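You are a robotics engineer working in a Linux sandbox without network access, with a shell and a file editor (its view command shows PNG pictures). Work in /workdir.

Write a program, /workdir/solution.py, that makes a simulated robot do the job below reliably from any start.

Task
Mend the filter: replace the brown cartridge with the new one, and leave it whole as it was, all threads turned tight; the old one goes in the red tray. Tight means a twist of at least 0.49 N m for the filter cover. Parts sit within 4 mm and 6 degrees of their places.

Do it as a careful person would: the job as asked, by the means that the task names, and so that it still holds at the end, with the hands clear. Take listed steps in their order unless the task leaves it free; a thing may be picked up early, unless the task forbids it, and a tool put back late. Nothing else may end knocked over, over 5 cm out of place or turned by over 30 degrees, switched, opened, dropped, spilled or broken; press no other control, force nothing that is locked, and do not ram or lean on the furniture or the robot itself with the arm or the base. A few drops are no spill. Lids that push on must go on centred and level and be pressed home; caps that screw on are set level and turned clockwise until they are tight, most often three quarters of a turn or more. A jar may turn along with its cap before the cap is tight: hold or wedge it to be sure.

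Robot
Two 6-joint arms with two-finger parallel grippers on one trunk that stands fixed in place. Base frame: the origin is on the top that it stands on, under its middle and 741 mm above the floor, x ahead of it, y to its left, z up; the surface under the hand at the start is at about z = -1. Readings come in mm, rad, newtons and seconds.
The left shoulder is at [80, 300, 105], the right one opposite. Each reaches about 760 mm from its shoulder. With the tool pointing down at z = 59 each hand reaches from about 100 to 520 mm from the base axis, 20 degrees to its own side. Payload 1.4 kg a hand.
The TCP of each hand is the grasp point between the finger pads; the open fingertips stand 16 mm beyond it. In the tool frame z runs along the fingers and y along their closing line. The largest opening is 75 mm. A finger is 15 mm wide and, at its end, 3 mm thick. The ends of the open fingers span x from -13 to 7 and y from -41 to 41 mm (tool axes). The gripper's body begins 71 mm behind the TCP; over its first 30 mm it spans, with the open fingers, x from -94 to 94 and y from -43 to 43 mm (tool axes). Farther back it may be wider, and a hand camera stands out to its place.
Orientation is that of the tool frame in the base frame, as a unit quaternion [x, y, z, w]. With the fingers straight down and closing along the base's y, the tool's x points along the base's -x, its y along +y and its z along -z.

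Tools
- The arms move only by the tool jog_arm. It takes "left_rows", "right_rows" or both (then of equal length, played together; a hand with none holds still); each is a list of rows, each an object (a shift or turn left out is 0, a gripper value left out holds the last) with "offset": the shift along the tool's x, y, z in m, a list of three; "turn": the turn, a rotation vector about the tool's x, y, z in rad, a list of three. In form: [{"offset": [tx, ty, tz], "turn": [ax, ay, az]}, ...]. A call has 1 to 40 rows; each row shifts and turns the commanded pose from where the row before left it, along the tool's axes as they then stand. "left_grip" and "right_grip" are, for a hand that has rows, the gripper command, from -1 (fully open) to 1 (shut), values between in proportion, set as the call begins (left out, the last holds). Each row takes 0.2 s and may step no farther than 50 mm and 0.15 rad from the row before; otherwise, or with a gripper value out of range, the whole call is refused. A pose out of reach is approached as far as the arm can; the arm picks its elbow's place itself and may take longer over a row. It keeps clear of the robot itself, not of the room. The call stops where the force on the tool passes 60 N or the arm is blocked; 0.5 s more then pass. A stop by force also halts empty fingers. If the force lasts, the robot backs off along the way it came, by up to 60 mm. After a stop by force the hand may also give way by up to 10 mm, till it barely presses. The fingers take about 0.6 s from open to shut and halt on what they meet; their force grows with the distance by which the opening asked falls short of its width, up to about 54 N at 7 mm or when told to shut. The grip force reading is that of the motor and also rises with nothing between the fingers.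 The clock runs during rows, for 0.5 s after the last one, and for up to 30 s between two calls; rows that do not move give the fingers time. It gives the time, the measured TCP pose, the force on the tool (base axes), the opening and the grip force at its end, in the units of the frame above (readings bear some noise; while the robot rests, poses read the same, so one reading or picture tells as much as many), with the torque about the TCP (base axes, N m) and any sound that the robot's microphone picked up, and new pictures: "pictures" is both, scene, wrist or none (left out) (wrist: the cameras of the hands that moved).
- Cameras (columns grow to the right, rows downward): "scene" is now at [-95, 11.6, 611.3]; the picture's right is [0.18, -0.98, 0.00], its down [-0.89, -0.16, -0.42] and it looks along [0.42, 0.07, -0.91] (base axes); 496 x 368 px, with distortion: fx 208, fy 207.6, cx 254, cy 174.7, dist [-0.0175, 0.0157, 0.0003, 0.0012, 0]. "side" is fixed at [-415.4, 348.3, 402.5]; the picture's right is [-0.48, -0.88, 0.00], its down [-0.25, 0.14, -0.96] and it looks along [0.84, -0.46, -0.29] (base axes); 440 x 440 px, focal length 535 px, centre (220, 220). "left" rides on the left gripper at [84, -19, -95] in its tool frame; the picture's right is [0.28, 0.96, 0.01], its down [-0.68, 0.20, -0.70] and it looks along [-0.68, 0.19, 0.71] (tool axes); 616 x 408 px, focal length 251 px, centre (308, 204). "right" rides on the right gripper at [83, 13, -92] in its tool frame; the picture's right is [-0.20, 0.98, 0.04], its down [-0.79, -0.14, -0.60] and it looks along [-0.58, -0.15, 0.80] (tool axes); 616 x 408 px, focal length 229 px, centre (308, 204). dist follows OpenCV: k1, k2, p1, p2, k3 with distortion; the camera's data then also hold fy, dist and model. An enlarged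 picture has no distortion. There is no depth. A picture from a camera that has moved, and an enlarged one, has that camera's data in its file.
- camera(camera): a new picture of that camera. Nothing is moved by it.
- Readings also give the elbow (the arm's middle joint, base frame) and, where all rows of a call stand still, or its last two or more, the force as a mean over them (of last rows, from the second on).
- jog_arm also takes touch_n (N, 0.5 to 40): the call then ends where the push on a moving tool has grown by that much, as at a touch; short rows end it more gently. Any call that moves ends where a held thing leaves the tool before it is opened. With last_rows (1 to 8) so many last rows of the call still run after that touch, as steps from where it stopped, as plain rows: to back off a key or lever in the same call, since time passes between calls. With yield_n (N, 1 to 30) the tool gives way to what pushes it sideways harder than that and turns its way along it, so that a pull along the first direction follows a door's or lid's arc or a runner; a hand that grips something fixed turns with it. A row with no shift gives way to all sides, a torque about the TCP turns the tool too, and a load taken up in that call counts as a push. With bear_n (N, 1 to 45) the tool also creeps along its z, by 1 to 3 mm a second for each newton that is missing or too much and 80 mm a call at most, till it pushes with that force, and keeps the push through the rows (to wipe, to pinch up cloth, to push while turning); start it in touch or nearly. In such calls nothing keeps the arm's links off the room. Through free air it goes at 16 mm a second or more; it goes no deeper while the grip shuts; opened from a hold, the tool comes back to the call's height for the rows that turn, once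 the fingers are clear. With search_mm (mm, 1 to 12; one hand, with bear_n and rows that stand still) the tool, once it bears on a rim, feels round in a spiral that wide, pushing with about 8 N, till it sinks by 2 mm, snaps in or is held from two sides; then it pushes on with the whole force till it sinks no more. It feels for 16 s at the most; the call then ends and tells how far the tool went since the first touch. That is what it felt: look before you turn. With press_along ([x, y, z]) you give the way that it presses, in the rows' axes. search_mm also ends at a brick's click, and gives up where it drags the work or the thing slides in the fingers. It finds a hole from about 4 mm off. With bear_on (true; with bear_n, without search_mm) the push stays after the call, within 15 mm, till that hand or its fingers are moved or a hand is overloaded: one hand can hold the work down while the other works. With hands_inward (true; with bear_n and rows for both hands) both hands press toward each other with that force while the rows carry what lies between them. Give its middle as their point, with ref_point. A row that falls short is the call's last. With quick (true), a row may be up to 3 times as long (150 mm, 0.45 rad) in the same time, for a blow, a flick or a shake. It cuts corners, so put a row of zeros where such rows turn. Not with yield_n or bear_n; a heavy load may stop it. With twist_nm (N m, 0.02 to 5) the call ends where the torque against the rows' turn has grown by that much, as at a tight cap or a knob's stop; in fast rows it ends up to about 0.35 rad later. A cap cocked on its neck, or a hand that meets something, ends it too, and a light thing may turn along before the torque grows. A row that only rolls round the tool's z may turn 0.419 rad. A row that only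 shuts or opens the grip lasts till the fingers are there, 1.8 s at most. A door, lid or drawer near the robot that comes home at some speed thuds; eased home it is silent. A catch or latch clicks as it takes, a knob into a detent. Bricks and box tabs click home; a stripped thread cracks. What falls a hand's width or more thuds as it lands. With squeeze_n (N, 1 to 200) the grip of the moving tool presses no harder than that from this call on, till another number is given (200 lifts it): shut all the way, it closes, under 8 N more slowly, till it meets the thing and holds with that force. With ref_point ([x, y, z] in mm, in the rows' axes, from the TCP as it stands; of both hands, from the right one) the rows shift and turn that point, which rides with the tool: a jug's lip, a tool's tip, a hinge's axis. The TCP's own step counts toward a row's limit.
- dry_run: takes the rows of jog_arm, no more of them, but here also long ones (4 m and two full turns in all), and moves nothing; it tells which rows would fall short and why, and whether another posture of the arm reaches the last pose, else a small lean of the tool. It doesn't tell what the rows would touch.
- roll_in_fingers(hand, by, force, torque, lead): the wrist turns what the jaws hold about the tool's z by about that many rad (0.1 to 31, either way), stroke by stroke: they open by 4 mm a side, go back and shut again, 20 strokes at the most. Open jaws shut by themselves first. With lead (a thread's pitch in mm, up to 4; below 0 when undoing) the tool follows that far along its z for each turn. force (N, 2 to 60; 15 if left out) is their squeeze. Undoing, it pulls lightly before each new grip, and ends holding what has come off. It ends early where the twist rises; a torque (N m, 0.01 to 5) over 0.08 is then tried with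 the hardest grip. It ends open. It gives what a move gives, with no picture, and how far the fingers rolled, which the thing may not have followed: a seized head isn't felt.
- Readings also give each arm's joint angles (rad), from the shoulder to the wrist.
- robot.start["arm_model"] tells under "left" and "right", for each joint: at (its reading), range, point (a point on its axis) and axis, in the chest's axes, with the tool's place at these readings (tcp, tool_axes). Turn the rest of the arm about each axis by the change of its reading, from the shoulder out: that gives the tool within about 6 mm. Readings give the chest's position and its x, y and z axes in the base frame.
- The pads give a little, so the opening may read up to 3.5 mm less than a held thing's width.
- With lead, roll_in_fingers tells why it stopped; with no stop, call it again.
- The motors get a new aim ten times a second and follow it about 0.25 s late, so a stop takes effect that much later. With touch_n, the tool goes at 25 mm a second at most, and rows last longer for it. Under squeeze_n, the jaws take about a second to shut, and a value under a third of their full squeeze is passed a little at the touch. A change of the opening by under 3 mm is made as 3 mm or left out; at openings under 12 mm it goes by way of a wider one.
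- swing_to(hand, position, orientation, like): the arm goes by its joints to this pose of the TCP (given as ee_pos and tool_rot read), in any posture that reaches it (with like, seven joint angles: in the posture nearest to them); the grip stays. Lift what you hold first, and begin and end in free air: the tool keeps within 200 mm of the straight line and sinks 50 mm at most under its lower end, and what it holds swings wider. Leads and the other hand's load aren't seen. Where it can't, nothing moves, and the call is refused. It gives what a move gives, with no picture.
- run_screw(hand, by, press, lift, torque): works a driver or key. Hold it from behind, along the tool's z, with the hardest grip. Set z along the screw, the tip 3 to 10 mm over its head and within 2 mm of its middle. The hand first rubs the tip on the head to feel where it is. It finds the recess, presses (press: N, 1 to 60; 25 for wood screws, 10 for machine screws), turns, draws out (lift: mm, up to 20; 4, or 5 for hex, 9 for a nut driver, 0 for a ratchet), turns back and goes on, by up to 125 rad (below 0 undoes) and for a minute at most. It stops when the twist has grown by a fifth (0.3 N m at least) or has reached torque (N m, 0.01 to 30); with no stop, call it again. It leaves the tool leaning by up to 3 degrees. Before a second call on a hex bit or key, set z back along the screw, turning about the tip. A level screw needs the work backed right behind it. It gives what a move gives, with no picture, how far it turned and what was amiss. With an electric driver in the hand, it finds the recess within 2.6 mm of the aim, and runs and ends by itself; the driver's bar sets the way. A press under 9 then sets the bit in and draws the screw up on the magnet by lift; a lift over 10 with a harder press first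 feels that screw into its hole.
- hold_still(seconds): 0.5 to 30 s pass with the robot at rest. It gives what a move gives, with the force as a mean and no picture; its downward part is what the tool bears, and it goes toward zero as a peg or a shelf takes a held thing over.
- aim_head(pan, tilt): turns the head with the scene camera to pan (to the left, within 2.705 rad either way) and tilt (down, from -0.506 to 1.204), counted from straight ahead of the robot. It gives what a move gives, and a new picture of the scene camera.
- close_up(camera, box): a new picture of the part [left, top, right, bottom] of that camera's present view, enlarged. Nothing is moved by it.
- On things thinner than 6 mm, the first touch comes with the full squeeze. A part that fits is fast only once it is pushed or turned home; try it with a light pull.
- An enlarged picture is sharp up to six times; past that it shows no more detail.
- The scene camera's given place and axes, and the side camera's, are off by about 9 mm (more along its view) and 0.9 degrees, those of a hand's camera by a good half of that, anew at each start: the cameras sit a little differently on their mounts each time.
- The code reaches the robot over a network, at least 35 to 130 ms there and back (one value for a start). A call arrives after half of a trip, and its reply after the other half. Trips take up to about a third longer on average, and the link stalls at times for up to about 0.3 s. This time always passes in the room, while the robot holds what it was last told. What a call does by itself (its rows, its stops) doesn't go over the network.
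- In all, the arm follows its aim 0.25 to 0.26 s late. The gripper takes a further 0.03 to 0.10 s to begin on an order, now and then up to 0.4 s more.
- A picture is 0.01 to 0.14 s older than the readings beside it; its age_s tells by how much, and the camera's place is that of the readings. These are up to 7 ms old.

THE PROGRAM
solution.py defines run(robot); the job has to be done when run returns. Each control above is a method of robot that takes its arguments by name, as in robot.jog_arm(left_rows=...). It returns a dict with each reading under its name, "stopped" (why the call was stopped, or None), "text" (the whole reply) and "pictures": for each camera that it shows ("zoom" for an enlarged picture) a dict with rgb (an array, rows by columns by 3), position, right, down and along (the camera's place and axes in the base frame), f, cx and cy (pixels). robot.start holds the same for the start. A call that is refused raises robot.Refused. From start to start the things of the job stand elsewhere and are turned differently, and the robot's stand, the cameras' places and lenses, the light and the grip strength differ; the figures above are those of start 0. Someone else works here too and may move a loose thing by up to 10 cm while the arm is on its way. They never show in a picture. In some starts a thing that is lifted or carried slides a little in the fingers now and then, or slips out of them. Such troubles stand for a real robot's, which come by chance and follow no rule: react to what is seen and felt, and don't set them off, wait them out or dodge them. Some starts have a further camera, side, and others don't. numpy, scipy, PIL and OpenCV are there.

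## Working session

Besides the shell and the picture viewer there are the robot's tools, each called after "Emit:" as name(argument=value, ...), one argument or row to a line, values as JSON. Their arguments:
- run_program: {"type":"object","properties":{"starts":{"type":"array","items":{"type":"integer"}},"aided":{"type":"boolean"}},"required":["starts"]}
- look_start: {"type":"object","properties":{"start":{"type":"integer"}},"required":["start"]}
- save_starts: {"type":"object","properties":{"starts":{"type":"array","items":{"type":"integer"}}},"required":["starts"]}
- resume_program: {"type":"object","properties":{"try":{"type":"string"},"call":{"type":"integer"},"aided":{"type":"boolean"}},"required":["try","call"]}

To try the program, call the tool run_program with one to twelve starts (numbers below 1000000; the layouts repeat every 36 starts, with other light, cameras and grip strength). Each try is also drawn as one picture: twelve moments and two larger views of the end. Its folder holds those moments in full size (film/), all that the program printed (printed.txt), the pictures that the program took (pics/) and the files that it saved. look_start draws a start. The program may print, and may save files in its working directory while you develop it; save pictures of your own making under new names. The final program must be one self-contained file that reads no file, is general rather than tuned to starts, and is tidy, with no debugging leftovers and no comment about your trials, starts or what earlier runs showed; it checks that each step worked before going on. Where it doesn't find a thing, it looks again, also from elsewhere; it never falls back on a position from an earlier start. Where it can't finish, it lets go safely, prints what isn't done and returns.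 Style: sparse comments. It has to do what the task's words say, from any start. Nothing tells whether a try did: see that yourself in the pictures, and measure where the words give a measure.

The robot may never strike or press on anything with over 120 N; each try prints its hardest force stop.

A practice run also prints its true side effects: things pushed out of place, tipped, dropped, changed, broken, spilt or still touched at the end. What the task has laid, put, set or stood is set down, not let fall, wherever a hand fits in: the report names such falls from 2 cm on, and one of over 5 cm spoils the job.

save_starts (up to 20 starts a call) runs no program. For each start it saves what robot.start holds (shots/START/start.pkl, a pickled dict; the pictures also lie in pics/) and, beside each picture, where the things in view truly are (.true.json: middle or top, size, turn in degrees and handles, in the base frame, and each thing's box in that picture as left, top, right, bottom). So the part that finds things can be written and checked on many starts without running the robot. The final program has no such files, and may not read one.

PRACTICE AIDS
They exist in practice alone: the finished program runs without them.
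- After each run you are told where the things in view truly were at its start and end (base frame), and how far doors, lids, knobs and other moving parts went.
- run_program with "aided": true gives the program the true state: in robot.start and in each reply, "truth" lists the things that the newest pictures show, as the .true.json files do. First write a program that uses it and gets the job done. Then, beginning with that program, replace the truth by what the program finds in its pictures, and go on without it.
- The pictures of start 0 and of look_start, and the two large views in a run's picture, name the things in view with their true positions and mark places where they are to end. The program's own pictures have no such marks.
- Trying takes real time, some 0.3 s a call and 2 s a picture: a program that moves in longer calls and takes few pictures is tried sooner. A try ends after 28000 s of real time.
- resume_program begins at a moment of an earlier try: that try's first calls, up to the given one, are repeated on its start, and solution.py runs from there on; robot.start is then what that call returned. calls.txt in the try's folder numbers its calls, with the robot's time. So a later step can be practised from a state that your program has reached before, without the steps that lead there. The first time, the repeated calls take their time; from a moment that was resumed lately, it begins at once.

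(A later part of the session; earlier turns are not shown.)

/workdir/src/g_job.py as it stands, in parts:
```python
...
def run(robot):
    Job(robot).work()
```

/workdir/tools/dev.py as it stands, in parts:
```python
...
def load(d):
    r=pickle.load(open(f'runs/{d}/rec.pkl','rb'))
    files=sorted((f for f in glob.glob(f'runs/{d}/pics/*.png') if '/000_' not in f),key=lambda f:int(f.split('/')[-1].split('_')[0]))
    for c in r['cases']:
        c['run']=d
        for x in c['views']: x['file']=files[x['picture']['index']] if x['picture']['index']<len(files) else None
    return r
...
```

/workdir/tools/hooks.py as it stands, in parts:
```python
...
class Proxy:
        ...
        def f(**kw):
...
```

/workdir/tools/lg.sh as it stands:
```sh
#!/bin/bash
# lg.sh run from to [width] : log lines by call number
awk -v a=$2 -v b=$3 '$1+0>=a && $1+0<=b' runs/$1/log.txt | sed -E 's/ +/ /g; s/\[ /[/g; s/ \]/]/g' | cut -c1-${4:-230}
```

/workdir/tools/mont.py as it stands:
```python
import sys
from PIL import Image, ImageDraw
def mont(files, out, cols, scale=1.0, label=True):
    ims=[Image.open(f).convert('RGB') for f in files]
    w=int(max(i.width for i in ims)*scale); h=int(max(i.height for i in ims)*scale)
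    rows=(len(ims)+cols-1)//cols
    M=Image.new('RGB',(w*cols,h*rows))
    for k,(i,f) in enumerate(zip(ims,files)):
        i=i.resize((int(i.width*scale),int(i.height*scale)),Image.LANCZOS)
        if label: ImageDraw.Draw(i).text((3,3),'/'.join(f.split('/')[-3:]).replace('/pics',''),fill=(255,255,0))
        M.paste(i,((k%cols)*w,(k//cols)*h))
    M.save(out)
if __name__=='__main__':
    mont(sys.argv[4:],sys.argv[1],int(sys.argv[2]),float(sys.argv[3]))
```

```bash
cd /workdir && ls runs/024_start108/film runs/024_start120/film | tr '\n' ' ' | cut -c1-500; ls runs/024_start108/pics | grep png | sed -n '44,62p' | tr '\n' ' '; echo; ls runs/024_start120/pics | grep png | sed -n '44,66p' | tr '\n' ' '; echo; tools/lg.sh 024_start108 194 215 170 | head -12; tools/lg.sh 024_start120 192 206 170 | head -8
```

```text
runs/024_start108/film: 00_0s.png 01_442s.png 02_555s.png 03_625s.png 04_651s.png 05_691s.png 06_726s.png 07_738s.png 08_773s.png 09_795s.png 10_809s.png 11_883s.png  runs/024_start120/film: 00_0s.png 01_399s.png 02_661s.png 03_915s.png 04_1130s.png 05_1174s.png 06_1276s.png 07_1378s.png 08_1422s.png 09_1522s.png 10_1572s.png 11_1640s.png 
236_scene.png 237_zoom.png 238_zoom.png 239_zoom.png 240_zoom.png 241_zoom.png 242_zoom.png 243_zoom.png 244_zoom.png 245_zoom.png 246_zoom.png 247_scene.png 248_scene.png 249_zoom.png 250_zoom.png 251_zoom.png 252_zoom.png 253_zoom.png 254_zoom.png 
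233_scene.png 234_zoom.png 235_zoom.png 236_zoom.png 237_zoom.png 238_zoom.png 239_zoom.png 240_zoom.png 241_zoom.png 242_zoom.png 243_zoom.png 244_scene.png 245_scene.png 246_zoom.png 247_zoom.png 248_zoom.png 249_zoom.png 250_zoom.png 251_zoom.png 252_zoom.png 253_zoom.png 254_zoom.png 255_zoom.png 
 194 386 review 
 196 386 match> leaflet scene ok q0.94 L1302 d[0.6 -1.5 -0.4][-0.2 0.2 -0.5] at[547.1 -44.4 131.2] y25 t0.4 T[542 -39 132] y-64 t0 
 198 386 match> red tray scene ok q0.95 L636 d[1.8 0.7 -0.4][-0.1 -0.1 -0.4] at[220.6 203.6 14.9] y17 t0.4 T[215 205 16] y-73 t0 
 200 386 match> cover scene NO q0.26 L232 d[-21.3 -1.8 -0.5][0.0 0.3 0.1] at[289.0 -30.3 118.8] y-47 t0.3 T[302 27 116] y133 t28 
 201 386 match> cover scene NO q0.16 L136 d[-3.9 16.7 -0.0][0.2 0.1 -0.2] at[306.4 -11.7 120.1] y-0 t0.2 T[302 27 116] y133 t28 
 202 386 match> cover scene NO q0.16 L160 d[2.7 -0.3 0.1][-0.0 0.1 -0.8] at[340.2 57.2 79.7] y-1 t0.1 T[302 27 116] y133 t28 
 203 386 match> cover scene NO q0.20 L102 d[-8.0 -1.7 -0.2][0.1 0.1 1.9] at[294.5 -34.2 79.4] y2 t0.1 T[302 27 116] y133 t28 
 204 386 match> cover scene NO q0.15 L132 d[0.4 3.4 0.0][-0.1 0.0 1.4] at[227.9 -24.1 79.6] y1 t0.1 T[302 27 116] y133 t28 
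 205 386 match> cover scene NO q0.09 L90 d[-0.4 0.1 -0.0][-0.0 0.1 0.5] at[317.1 77.6 79.6] y0 t0.1 T[302 27 116] y133 t28 
 206 386 match> cover scene NO q0.49 L280 d[-3.7 2.7 -0.1][-97.2 -102.6 -10.1] at[351.9 13.3 42.9] y-49 t92.0 T[302 27 116] y133 t28 
 207 386 match> cover scene NO q0.39 L160 d[0.5 -0.2 0.0][55.5 50.3 -7.5] at[364.9 39.2 43.0] y132 t97.4 T[302 27 116] y133 t28 
 208 386 match> cover scene NO q0.22 L170 d[4.3 3.4 0.5][0.4 -1.1 1.3] at[216.8 -69.5 43.5] y29 t95.2 T[302 27 116] y133 t28 
 192 385 review 
 194 385 match> leaflet scene ok q0.98 L1316 d[1.0 1.7 -0.2][0.0 0.0 0.4] at[562.4 -133.9 126.5] y-10 t0.1 T[556 -132 128] y-99 t0 
 196 385 match> red tray scene ok q0.94 L628 d[-1.4 -0.5 -0.5][0.0 -0.2 0.4] at[233.6 178.7 10.4] y31 t0.2 T[227 180 13] y-59 t0 
 198 385 match> cover scene NO q0.25 L198 d[8.5 -5.6 0.3][-0.1 -0.1 -0.8] at[339.6 -40.3 114.4] y-50 t0.2 T[360 -49 111] y121 t18 
 199 385 match> cover scene NO q0.25 L198 d[9.0 -5.9 0.3][0.0 -0.1 -2.4] at[340.0 -40.6 115.6] y-2 t0.1 T[360 -49 111] y121 t18 
 200 385 match> cover scene NO q0.17 L148 d[4.3 0.1 0.1][-0.0 0.1 -0.6] at[241.8 -27.4 74.9] y-1 t0.1 T[360 -49 111] y121 t18 
 201 385 match> cover scene NO q0.15 L84 d[-0.8 5.4 -0.0][0.1 0.0 0.7] at[381.7 -42.1 74.8] y1 t0.1 T[360 -49 111] y121 t18 
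 202 385 match> cover scene NO q0.11 L96 d[0.0 0.1 -0.0][-0.0 -0.0 -0.3] at[247.5 7.6 74.8] y-0 t0.0 T[360 -49 111] y121 t18 
```

View /workdir/runs/024_start120/film.png

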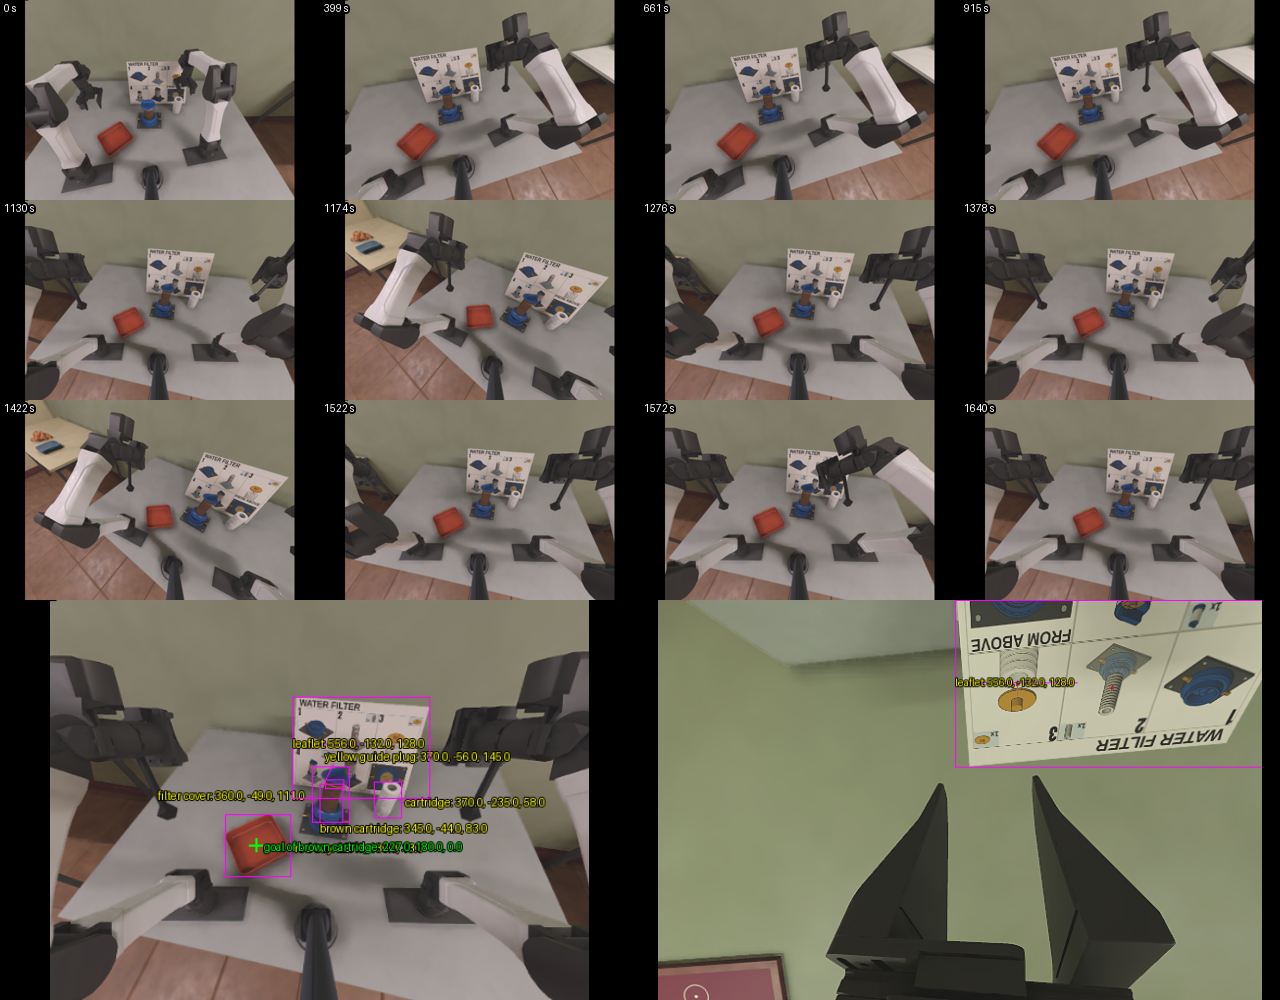

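```bash
cd /workdir && cat > tools/pic.py <<'E'
# pic.py cols scale run:call ... : montage of the pictures taken at those calls
import sys,pickle,glob,subprocess
fs=[]
for a in sys.argv[3:]:
    d,n=a.split(':');r=pickle.load(open(f'runs/{d}/rec.pkl','rb'));m=min(r['snaps'])
    files=sorted((f for f in glob.glob(f'runs/{d}/pics/*.png') if '/000_' not in f),key=lambda f:int(f.split('/')[-1].split('_')[0]))
    for k in n.split(','):
        i=int(k)-1-m+(1 if m else 0)
        while not r['calls'][i][2]['pictures']: i-=1
        fs+=[files[p['index']] for p in r['calls'][i][2]['pictures'].values()]
subprocess.run(['python3','tools/mont.py','tmp/a.png',sys.argv[1],sys.argv[2],*fs])
E
grep -E "match> cover .* ok|TROUBLE|MOVED| carry |fingers> . 0" runs/024_start108/log.txt | awk '$1>190' | sed -E 's/ +/ /g' | cut -c1-150 | head -40; python3 tools/pic.py 2 1.2 024_start108:200 024_start120:198
```

```text
 230 415 match> cover scene ok q0.51 L320 d[2.3 -0.1 1.0][-93.7 -73.1 -6.6] at[347.9 10.5 43.9] y-53 t91.0 T[302 27 116] y133 t28 
 234 429 carry guide plug
 236 434 TROUBLE the guide plug is not where it was
 270 471 match> cover scene ok q0.51 L320 d[1.1 -0.2 -0.1][-112.4 -87.1 -1.6] at[349.0 10.2 43.9] y128 t90.4 T[302 27 116] y133 t28 
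 352 524 TROUBLE the guide plug is nowhere to be seen
 384 555 match> cover scene ok q0.51 L316 d[0.1 0.1 -0.3][-1.5 -1.2 -0.1] at[349.1 10.3 43.5] y128 t90.4 T[302 27 116] y133 t28 
 470 608 TROUBLE the guide plug is nowhere to be seen
 502 639 match> cover scene ok q0.50 L322 d[0.4 -0.2 -0.1][-137.1 -107.2 -0.8] at[349.5 10.1 43.5] y-52 t90.2 T[302 27 116] y133 t28 
 567 678 carry old cartridge
 570 684 TROUBLE the old cartridge is not where it was
 603 719 match> cover scene ok q0.50 L390 d[-0.9 0.0 0.2][1.8 0.9 0.1] at[348.6 10.2 43.7] y-52 t90.6 T[302 27 116] y133 t28 
 772 828 carry new cartridge
 781 840 fingers> r 0 -> 53.3 force 41.2 at[461.8 -273.2 98.2] 
 784 851 !! MOVED yellow guide plug [301 40 146] -> [302 22 150] tilt 26
 784 851 !! MOVED filter cover [302 27 116] -> [302 15 114] tilt 20
 784 851 !! MOVED brown cartridge [303 4 88] -> [304 -4 87] tilt 21
 784 851 TROUBLE the right arm fell short: held up
```

View /workdir/tmp/a.png

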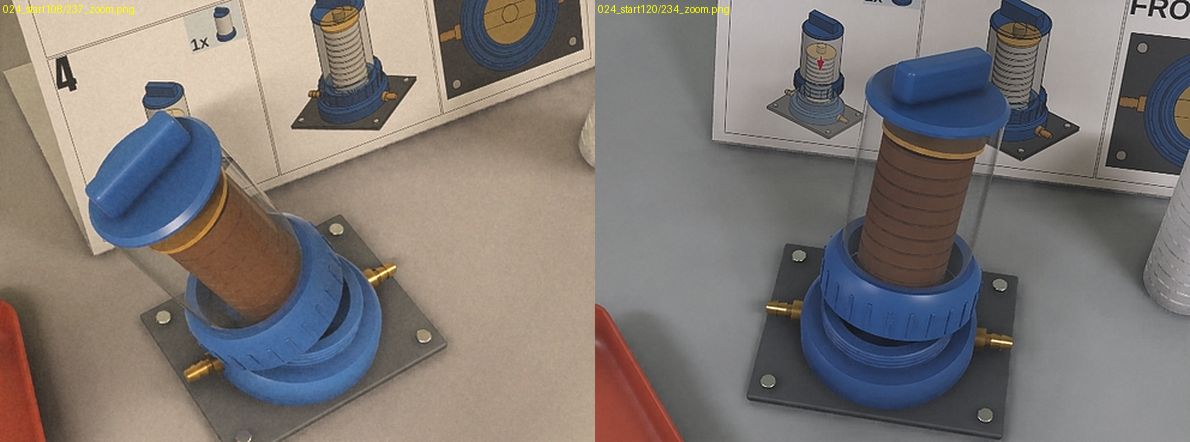

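```bash
cd /workdir && wc -l src/*.py
```

```text
  156 src/a_geometry.py
  315 src/b_vision.py
  138 src/c_parts.py
   62 src/d_survey.py
  199 src/e_arm.py
  270 src/f_world.py
  572 src/g_job.py
 1712 total
```

```bash
cd /workdir && cat src/g_job.py
```

```text
# ---------------------------------------------------------------- the job

def backed(tool):
    return tool.shifted(25 * UP - 45 * tool.axis)


def opening(width):
    return min(width + 32, Arm.OPEN)


class Place:
    """Where a part goes: at a height on its host, or on the bare table. It comes in from entry mm above."""

    def __init__(self, host, height, entry, pushes=()):
        self.host, self.height, self.entry, self.pushes = host, height, entry, pushes
        self.leeway = 6 if pushes else 16

    @property
    def point(self):
        return self.host.pose(self.height * UP)


class Job:
    FIRST_TURN = -35 * DEG
    TIGHT_NM = 1.2

    def __init__(self, robot):
        world = self.world = World(robot)
        self.aside = Place(None, 0, 20)
        self.homes = {world.old: Place(world.tray, TRAY_FLOOR, 45), world.new: Place(world.base, CARTRIDGE_SEAT, 36, [3]),
                      world.plug: Place(world.new, PLUG_SEAT, 20, [12, 24, 4]), world.cover: Place(world.base, COVER_LOOSE, 130, [4])}
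        self.surveyed = self.reviewed = self.tight = self.cocked = False

    def park(self, *arms):
        for arm in arms or self.world.arms:
            self.world.travel(arm, arm.rest)

    def in_filter(self, part):
        return not part.lost and norm((part.centre - self.world.base.pose.p)[:2]) < 45

    def at_home(self, part):
        if part.lost or self.world.holder(part):
            return False
        miss = part.centre - self.homes[part].point - part.middle
        if part is self.world.old:
            return norm(miss[:2]) < 55 and miss[2] < 10
        return norm(miss[:2]) < 9 and abs(miss[2]) < 7 and np.sin(part.pose.tilt) < 0.2

    # -------- looking

    def look_round(self, found):
        if found():
            return True
        for pan in (-0.45, 0.45):
            self.world.turn_head(pan)
            if seen := found():
                break
        self.world.turn_head(0.0)
        return seen

    def locate(self, thing):
        """Looks with the head, then with each free hand's camera from above the table."""
        world = self.world
        hints = [Pose(self.homes[thing].point)] if self.surveyed and thing in self.homes else []
        if self.look_round(lambda: world.find(thing, hints=hints)):
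            return True
        for arm in (arm for arm in world.arms if not arm.load):
            for turn in np.array([0, -35, -70, 35]) * DEG * np.sign(arm.foot[1]):
                posture = arm.chain.inverse(Pose(arm.foot * [1, 1, 0] + about(UP, turn) @ [300, 0, 260], aim(turn, 42 * DEG)))
                if thing.lost and np.isfinite(world.strain(arm, posture[None], room=35)[0]):
                    world.travel(arm, posture)
                    any(world.find(thing, camera, hints) for camera in (arm.hand, "scene"))
            self.park(arm)
        return not thing.lost

    def take_stock(self):
        world = self.world
        world.turn_head(0.0)
        for arm in world.arms:
            world.register_fingers(arm, world.photo(arm.hand))
            if arm.pose.p[2] < 160:
                arm.move(Pose(arm.pose.p + 38 * UP, aim(0.0, 15 * DEG)))
        if world.base.lost and not self.look_round(world.find_filter):
            raise Trouble("the filter is nowhere to be seen")
        for thing in (world.leaflet, world.tray, world.new):
            world.find(thing)
        self.park()
        for thing in (world.leaflet, world.tray, world.new):
            thing.pose = None
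            if not self.locate(thing) and thing is not world.leaflet:
                raise Trouble(f"the {thing.name} is nowhere to be seen")
        for arm in world.arms:
            self.calibrate(arm)
        world.register(world.close_up(world.base.pose(90 * UP), 120))
        self.surveyed = self.reviewed = True

    def calibrate(self, arm):
        world, good = self.world, 0
        arm.resync()
        for swing in np.array([0, 30, -30]) * DEG:
            postures = (world.viewpoint(arm, world.base.pose.p, 195, swing, room) for room in ((20,) if good else (40, 32, 24)))
            posture = next((posture for posture in postures if posture is not None), None)
            if posture is not None:
                world.travel(arm, posture)
                view = world.photo(arm.hand)
                world.register_fingers(arm, view)
                good += world.register_whole(view) and world.register(view)
        self.park(arm)
        if not good:
            raise Trouble(f"the {arm.hand} hand's camera does not make out the filter")

    def review(self):
        """Finds every loose thing again, with the arms out of the way."""
        world = self.world
        self.park()
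        for thing in (world.leaflet, world.tray, world.cover, world.old, world.new, world.plug):
            if not world.holder(thing) and not self.in_filter(thing) and thing.pose is not None:
                if not self.locate(thing) and thing not in (world.leaflet, world.old):
                    raise Trouble(f"the {thing.name} is nowhere to be seen")
        world.photo("scene")
        self.reviewed = True

    def sight(self, arm, thing):
        """Measures a standing thing with the hand's camera."""
        world = self.world
        view = world.photo(arm.hand)
        seen = world.register(view)
        if not (thing is world.cover and world.threaded):
            seen = world.match(thing, view, thing.pose, [6, 3, 0.04, 0.1])
            if not seen and thing is world.tray:
                seen = world.match(thing, world.close_up(thing.centre, 150), thing.pose, [6, 1, 0.01, 0.1])
            thing.pose, thing.lost = seen.pose if seen else thing.pose, not seen
        if not seen:
            raise Trouble(f"the {thing.name} is not where it was")

    # -------- taking hold

    def goal_points(self, arm, part, place):
        return place.point[None] if place.host else self.world.free_spots(arm, part)[:48:4]

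    def best_goal(self, arm, part, grip, place, points):
        """The cost and the pose of the part for the easiest way to set it on one of these points."""
        world, best = self.world, (np.inf, None)
        for rank, point in enumerate(points):
            if best[0] < 6 * rank:
                break
            goals = spins(360, 15).shifted(point)
            tools = ends = goals @ grip.inverse()
            if place is self.homes[world.cover]:
                ends = tools.turned(self.FIRST_TURN * UP, point)
            stages = tools, backed(ends), tools.raised(place.entry + 12)
            cost = sum(world.strain(arm, arm.chain.inverse(poses), Arm.OPEN, world.stack(point) + [part]) for poses in stages)
            best = min(best, (cost.min() + 6 * rank, goals[cost.argmin()]), key=lambda option: option[0])
        return best

    def best_hold(self, part, place, lift):
        world, options = self.world, []
        sides = Pose([side.p for side, _ in part.sides], [side.R for side, _ in part.sides])
        widths = np.array([width for _, width in part.sides])
        for arm in world.arms:
            points = self.goal_points(arm, part, place)
            for hold in part.holds:
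                tools = part.pose @ sides @ hold
                cost = sum(world.strain(arm, arm.chain.inverse(poses), opening(widths.max()), world.stack(part.centre))
                           for poses in (tools, backed(tools), tools.raised(lift))) + 4 * (widths - widths.min())
                k = cost.argmin()
                if np.isfinite(cost[k]):
                    there = self.best_goal(arm, part, hold.inverse(), place, points)[0]
                    odd = ((np.pi - hold.tilt - part.best_lean) / (5 * DEG)) ** 2
                    options.append((cost[k] + there + odd + 40 * arm.faults, arm, sides[k] @ hold, widths[k]))
        options = [option for option in options if np.isfinite(option[0])]
        return min(options, key=lambda option: option[0])[1:] if options else None

    def grasp(self, arm, part, hold, width):
        world = self.world
        self.park(world.other(arm))
        if abs(arm.width - opening(width)) > 4:
            arm.fingers(opening(width))
        planned = part.pose @ hold
        world.travel(arm, arm.chain.inverse(backed(planned)))
        self.sight(arm, part)
        if norm(planned.step_to(part.pose @ hold)[3:]) > 22 * DEG:
            raise Trouble(f"the {part.name} is not turned as it seemed")
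        arm.move((part.pose @ hold).raised(15), pace=20)
        if not (part is world.cover and world.threaded):
            self.sight(arm, part)
            arm.settle((part.pose @ hold).raised(15), 2.5)
        arm.settle(part.pose @ hold, 1.6 if part is world.plug else 2.5)
        arm.fingers(0, part.squeeze)
        if abs(arm.width - width + 1) > 4:
            raise Trouble(f"the {arm.hand} hand did not get hold of the {part.name}")

    def let_go(self, arm):
        if arm.gripping:
            width = arm.width
            arm.relax()
            if arm.load:
                arm.load.pose, arm.load = arm.pose @ arm.grip, None
                arm.fingers(width + 10)
                arm.move(arm.pose.raised(3), free=False)
            arm.fingers(opening(width))
        for away in (backed(arm.pose), arm.pose.raised(35), arm.pose.shifted(-45 * arm.pose.axis)):
            if arm.reaches(away):
                arm.move(away, pace=20)
                break

    @staticmethod
    def comes_up(arm, pull=18):
        """Pulls on the held part. If it stays, the hand goes back down."""
        start = arm.pose
        arm.move(start.raised(pull), pace=10, free=False)
        if arm.pose.p[2] > start.p[2] + pull / 4:
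            return True
        arm.move(start, free=False)
        return False

    @staticmethod
    def hoist(arm, start, height):
        """Goes straight up till the hand is that far above start."""
        now = arm.pose.p[2] - start.p[2]
        for rise in np.linspace(now, height, max(int(np.ceil((height - now) / 30)), 1) + 1)[1:]:
            arm.move(start.raised(rise), pace=10)

    def rock_out(self, arm, cartridge):
        """Rocks the held plug from side to side till it lifts aside and the cartridge stays where it stood."""
        world, start, mouth = self.world, arm.pose, (PLUG_SEAT + 10) * UP
        for angle in np.array([13, -16, 19, -22, 25, -25]) * DEG:
            side = np.sign(angle) * start.R[:, 1]
            rocked = start.turned(abs(angle) * np.cross(side, UP), cartridge.pose(mouth) - 22 * side)
            if not arm.reaches(rocked.shifted(np.outer([0, 1], 18 * side + 12 * UP))):
                continue
            arm.move(rocked, pace=8, free=False)
            arm.move(rocked.shifted(side * dot(side, rocked.p - arm.pose.p)).raised(8), pace=8, free=False)
            arm.move(rocked.shifted(18 * side + 12 * UP), pace=8, free=False)
            fit = world.match(cartridge, world.photo(arm.hand), cartridge.pose, [3, 2, 0.03, 0])
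            if fit and dot(side, arm.load.centre - fit.pose(mouth)) > 9:
                arm.move(start.raised(24))
                return
            arm.move(start, pace=8, free=False)
        self.let_go(arm)
        raise Trouble("the guide plug sticks in the cartridge")

    def take(self, part, place):
        world = self.world
        below = [thing for thing in world.stack(part.centre) if thing is not part]
        lift = 25 + max([thing.top for thing in below], default=world.table + 10) - part.pose(part.corners)[:, 2].min()
        choice = self.best_hold(part, place, lift)
        if choice is None:
            place, choice = self.aside, self.best_hold(part, self.aside, lift)
        if choice is None:
            raise Trouble(f"no hand can get at the {part.name}")
        arm, hold, width = choice
        self.grasp(arm, part, hold, width)
        if hold.axis[2] > 0:
            part.pose = part.pose.turned(np.pi * part.pose.R[:, 0], part.centre)
        start, part.origin = arm.pose, part.pose
        arm.load, arm.grip = part, start.inverse() @ part.pose
        cartridges = [thing for thing in below if isinstance(thing, Cartridge)]
        if part is world.plug and cartridges:
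            self.rock_out(arm, cartridges[0])
        elif world.base in below and not self.comes_up(arm, 18 if part is world.cover else 45):
            world.threaded = self.cocked = part is world.cover
            self.let_go(arm)
            raise Trouble(f"the {part.name} does not come up")
        self.hoist(arm, start, lift)
        return arm, place

    # -------- setting down

    def check_grip(self, arm, view, doubt):
        part = arm.load
        pivot = arm.grip.inverse().p * UP
        for pitch in (0, 12, -12, 25, -25):
            guess = arm.pose @ arm.grip.turned([0, pitch * DEG, 0], np.zeros(3))
            fit = self.world.match(part, view, guess, doubt, pivot)
            if fit:
                part.pose, arm.grip = fit.pose, arm.pose.inverse() @ fit.pose
                break

    def check_collar(self, arm):
        world = self.world
        height = (arm.pose.p[2] - world.table) / 2
        view = world.close_up(world.base.pose(0.9 * height * UP), height + 20)
        world.register(view)
        self.check_grip(arm, view, [2, 0.7, 0.03, 0.02])

    def line_up(self, arm, place, goal):
        """Brings the held part upright over its place, as the cameras see both. Returns the part's goal."""
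        world, part, host = self.world, arm.load, place.host
        for _ in range(3):
            view = world.photo(arm.hand)
            world.register(view)
            self.check_grip(arm, view, [3, 4, 0.08, 0.02])
            if host in (world.new, world.tray):
                self.sight(arm, host)
            elif host and part is world.cover:
                self.check_collar(arm)
            if host:
                if norm(place.point - goal.p) > 25:
                    raise Trouble(f"the {host.name} has been moved")
                goal = Pose(place.point, goal.R)
            miss = part.pose.step_to(goal)
            arm.settle(goal.raised(place.entry) @ arm.grip.inverse())
            if norm(miss[:2]) < 5 and norm(miss[3:5]) < 3 * DEG:
                break
        return goal

    @staticmethod
    def descend(arm, tool, entry):
        """Goes down to just above the seat. False if the part is held up on the way."""
        for height in np.linspace(entry, 12, int(np.ceil((entry - 12) / 22)) + 1)[1:]:
            arm.move(tool.raised(height), pace=10, free=False)
            if arm.pose.p[2] > tool.p[2] + height + 7:
                return False
            arm.settle(tool.raised(height), 2.5)
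        return True

    @staticmethod
    def touch_down(arm, tool, place):
        """Goes down till the part rests, and pushes on it. False if it rests too high."""
        for depth in (1.5, 4.5, 8, 12, 16, 20):
            arm.move(tool.raised(-depth), pace=5, free=False)
            if arm.pose.p[2] > tool.p[2] - depth + 2.5:
                break
        seat = arm.pose
        for push in place.pushes if seat.p[2] < tool.p[2] + place.leeway + 2 else ():
            arm.move(seat, free=False, push=push)
        return arm.pose.p[2] < tool.p[2] + place.leeway

    def engage(self, arm, goal, place):
        """Sets the cover on the neck, feeling round its middle, till the thread holds against a pull."""
        for offset in [(0, 0), (0, 0), (2, 0), (-2, 0), (0, 2), (0, -2), (4, 0), (-4, 0), (2, 3), (-2, -3), (2, -3), (-2, 3)]:
            self.check_collar(arm)
            tool = goal.shifted([*offset, 0]) @ arm.grip.inverse()
            arm.settle(tool.raised(8), 1.2)
            if self.touch_down(arm, tool, place):
                self.turn(arm, self.FIRST_TURN, pace=14, push=place.pushes[-1], twist_nm=0.9)
                if not self.comes_up(arm):
                    self.world.threaded, self.tight = True, False
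                    return True
            arm.move(tool.raised(14))
        return False

    def put(self, arm, place):
        world, part = self.world, arm.load
        goal = self.best_goal(arm, part, arm.grip, place, self.goal_points(arm, part, place))[1]
        if goal is None:
            raise Trouble(f"the {arm.hand} hand cannot bring the {part.name} to its place")
        world.travel(arm, arm.chain.inverse(goal.raised(place.entry + 12) @ arm.grip.inverse()))
        for _ in range(3):
            goal = self.line_up(arm, place, goal)
            tool = goal @ arm.grip.inverse()
            if self.descend(arm, tool, place.entry):
                if self.engage(arm, goal, place) if place is self.homes[world.cover] else self.touch_down(arm, tool, place):
                    self.let_go(arm)
                    part.pose = Pose(goal.p, about(UP, part.pose.yaw))
                    self.sight(arm, part)
                    return
            self.hoist(arm, tool, place.entry + 10)
        raise Trouble(f"the {part.name} does not go down into its place")

    def carry(self, part, place):
        arm = self.world.holder(part)
        if arm is None:
            arm, place = self.take(part, place)
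        elif arm.faults > 1:
            place = self.aside
        self.put(arm, place)
        self.reviewed = False

    # -------- the thread

    def best_stroke(self, sense):
        """The arms take turns, each handing over halfway between their headings."""
        world, cover, options = self.world, self.world.cover, []
        axis = cover.pose.p
        for arm, hold, (side, width) in itertools.product(world.arms, cover.holds, cover.sides):
            heading = arm.heading(axis)
            handover = heading + sense * (sense * (world.other(arm).heading(axis) - heading) % np.pi) / 2
            tool = cover.pose @ side @ hold
            wanted = sense * wrap(handover - bearing(tool.axis))
            if not -10 * DEG < wanted < 150 * DEG:
                continue
            angles = np.linspace(0, max(wanted, 25 * DEG), 9)
            sweep = tool.turned(np.outer(sense * angles, UP), axis)
            cost = sum(world.strain(arm, arm.chain.inverse(poses), opening(width), world.stack(axis), 8) for poses in (sweep, backed(sweep)))
            n = np.isfinite(np.cumsum(cost)).sum()
            if n > 2:
                odd = ((np.pi - hold.tilt - cover.best_lean) / (3 * DEG)) ** 2
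                lifts = sense > 0 and arm.slack(arm.chain.inverse(sweep[:n].raised(150))).max() > 0.05
                cost = cost[:n].max() / 2 + odd + 2 * width + 40 * arm.faults - angles[n - 1] / DEG - 20 * lifts
                options.append((cost, arm, side @ hold, width, sense * angles[n - 1]))
        if not options:
            raise Trouble("no hand can turn the cover's handle")
        return min(options, key=lambda option: option[0])[1:]

    def grip_handle(self, sense):
        self.park()
        arm, hold, width, angle = self.best_stroke(sense)
        self.grasp(arm, self.world.cover, hold, width)
        return arm, angle

    def spun(self, tool, angles):
        return tool.turned(np.multiply.outer(angles, UP), self.world.base.pose.p).raised(PITCH * angles / (2 * np.pi))

    def turn(self, arm, angle, pace=30, **options):
        """Turns the gripped cover. Returns how far it went."""
        cover, before = self.world.cover, arm.pose
        arm.follow(arm.chain.inverse(self.spun(before, np.linspace(0, angle, 13)[1:])), pace, free=False, **options)
        turned = before.step_to(arm.pose)[5]
        cover.pose = self.spun(cover.pose, turned)
        return turned

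    def unscrew(self):
        """Turns the cover stroke by stroke, with a pull in each, till it comes off."""
        world, cover = self.world, self.world.cover
        lift, total = self.homes[cover].entry + 12, 0.0
        self.tight = False
        for _ in range(24):
            arm, angle = self.grip_handle(1)
            angles, limit = np.linspace(0, angle, 13)[1:], 1.2 if total > 60 * DEG else 3.0
            slack = arm.slack(arm.chain.inverse(self.spun(arm.pose, angles).raised(lift)))
            turned = 0.0
            if slack.max() > 0:
                turned = self.turn(arm, angles[np.argmax(np.minimum(slack, 0.2) - 0.05 * np.abs(angles - angle / 2))], twist_nm=limit)
                seat, cover.origin = arm.pose, cover.pose
                arm.load, arm.grip = cover, seat.inverse() @ cover.pose
                if self.comes_up(arm):
                    world.threaded = self.cocked = False
                    self.hoist(arm, seat if arm.reaches(seat.raised(lift)) else self.spun(seat, angles[slack.argmax()] - turned), lift)
                    return
                arm.load = None
            if angle - turned > 8 * DEG:
                turned += self.turn(arm, angle - turned, twist_nm=limit)
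            total += turned
            self.let_go(arm)
        raise Trouble("the cover does not come off")

    def snug(self, arm):
        """Turns on in small steps, reading the twist after each. True when it is tight, False when it runs freely."""
        cover, before, width, twist, tight = self.world.cover, arm.pose, arm.width, 0.0, False
        for k in range(1, 25):
            tool = self.spun(before, -1.5 * DEG * k)
            if tight or k > 2 and twist < 0.35 or not arm.reaches(backed(tool)):
                break
            arm.move(tool, pace=8, free=False)
            twist, pried = arm.reading("torque")[2], arm.width > width + 4
            tight = twist > self.TIGHT_NM * (0.75 if pried else 1)
        cover.pose = self.spun(cover.pose, before.step_to(arm.pose)[5])
        return tight

    def screw_down(self):
        world, total = self.world, 0.0
        for _ in range(20):
            arm, angle = self.grip_handle(-1)
            start = arm.pose
            for _ in range(4):
                left = angle - start.step_to(arm.pose)[5]
                if self.tight or left > -6 * DEG:
                    break
                short = self.turn(arm, left, pace=24, twist_nm=0.6) - left > 6 * DEG
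                self.tight = (short or arm.reading("torque")[2] > 0.45) and self.snug(arm)
            total += start.step_to(arm.pose)[5]
            self.let_go(arm)
            if self.tight:
                self.sight(arm, world.cover)
                if total < -4 * np.pi or world.cover.pose.p[2] < world.table + COVER_SHUT + 3:
                    self.reviewed = False
                    return
                break
        self.tight, self.cocked = False, True
        raise Trouble("the cover does not run down its thread")

    # -------- the order of work

    def next_move(self):
        """The part that has to be moved next and its place, if there is one."""
        world = self.world
        cover, plug, old, new = world.cover, world.plug, world.old, world.new
        if self.in_filter(cover) and (self.cocked or not (self.at_home(new) and self.at_home(plug))):
            return cover, self.aside
        if self.in_filter(plug) and not self.at_home(new):
            return plug, self.aside
        due = [part for part in (old, new, plug) if not self.at_home(part) and not part.lost] + [cover] * (not world.threaded)
        return (due[0], self.homes[due[0]]) if due else (None, None)

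    def step(self):
        """Does the next thing that is due. False when nothing is left."""
        world = self.world
        if not self.surveyed:
            self.take_stock()
        if not self.reviewed:
            self.review()
        part, place = self.next_move()
        for arm in world.arms:
            if arm.load and arm.load is not part:
                part, place = arm.load, self.aside
        if part is world.cover and world.threaded:
            self.unscrew()
        elif part:
            self.carry(part, place)
        elif not self.tight:
            self.screw_down()
        else:
            return False
        return True

    def withdraw(self, arm):
        """Frees an arm after a mishap. It keeps a part that it still carries."""
        world, part = self.world, arm.load
        arm.jog([], still=3)
        if part and not arm.gripping:
            part.pose, part.lost, arm.load = part.origin, not world.threaded or part is not world.cover, None
        if arm.load and not (part is world.cover and world.threaded):
            part.pose = arm.pose @ arm.grip
            rise = max([thing.top for thing in world.stack(part.centre)], default=world.table) + 20 - part.pose.p[2]
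            if rise > 0:
                self.hoist(arm, arm.pose, rise)
        elif arm.gripping or any(thing.top > arm.pose.p[2] - 30 for thing in world.stack(arm.pose.p)):
            self.let_go(arm)
        self.park(arm)

    def give_up(self, arm):
        """Sets down what the arm holds, on a free place or else right below, and moves it clear."""
        if arm.load and arm.gripping:
            with contextlib.suppress(Trouble):
                self.withdraw(arm)
                self.put(arm, self.aside)
        with contextlib.suppress(Trouble):
            while arm.load and arm.gripping:
                height = arm.pose.p[2]
                arm.move(arm.pose.raised(-12), free=False)
                if arm.pose.p[2] > height - 5:
                    self.let_go(arm)
            self.withdraw(arm)

    def left_undone(self):
        world = self.world
        if not self.surveyed:
            return ["the filter has not been opened"]
        steps = [(self.at_home(world.old), "the old cartridge is not in the red tray"),
                 (self.at_home(world.new), "the new cartridge is not in the filter"),
                 (self.at_home(world.plug), "the guide plug is not on the new cartridge"),
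                 (self.tight, "the cover is not screwed on tight")]
        return [words for done, words in steps if not done]

    def work(self):
        world, failures = self.world, 0
        for _ in range(36):
            try:
                for arm in world.arms if failures else ():
                    self.withdraw(arm)
                if not self.step():
                    break
                failures = 0
            except Trouble as trouble:
                print(f"Mishap: {trouble}.")
                failures, self.reviewed = failures + 1, False
                if failures > 5:
                    break
            world.variety = 8.0 * failures
            for arm in world.arms:
                busy = arm.load is not None or norm((arm.joints - arm.rest) * arm.LEVERS) > 40
                arm.faults = arm.faults + busy if failures else 0
        undone = self.left_undone()
        for arm in world.arms if undone else ():
            self.give_up(arm)
        print("Not done: " + "; ".join(undone) + "." if undone else "The filter is mended.")


def run(robot):
    Job(robot).work()
```

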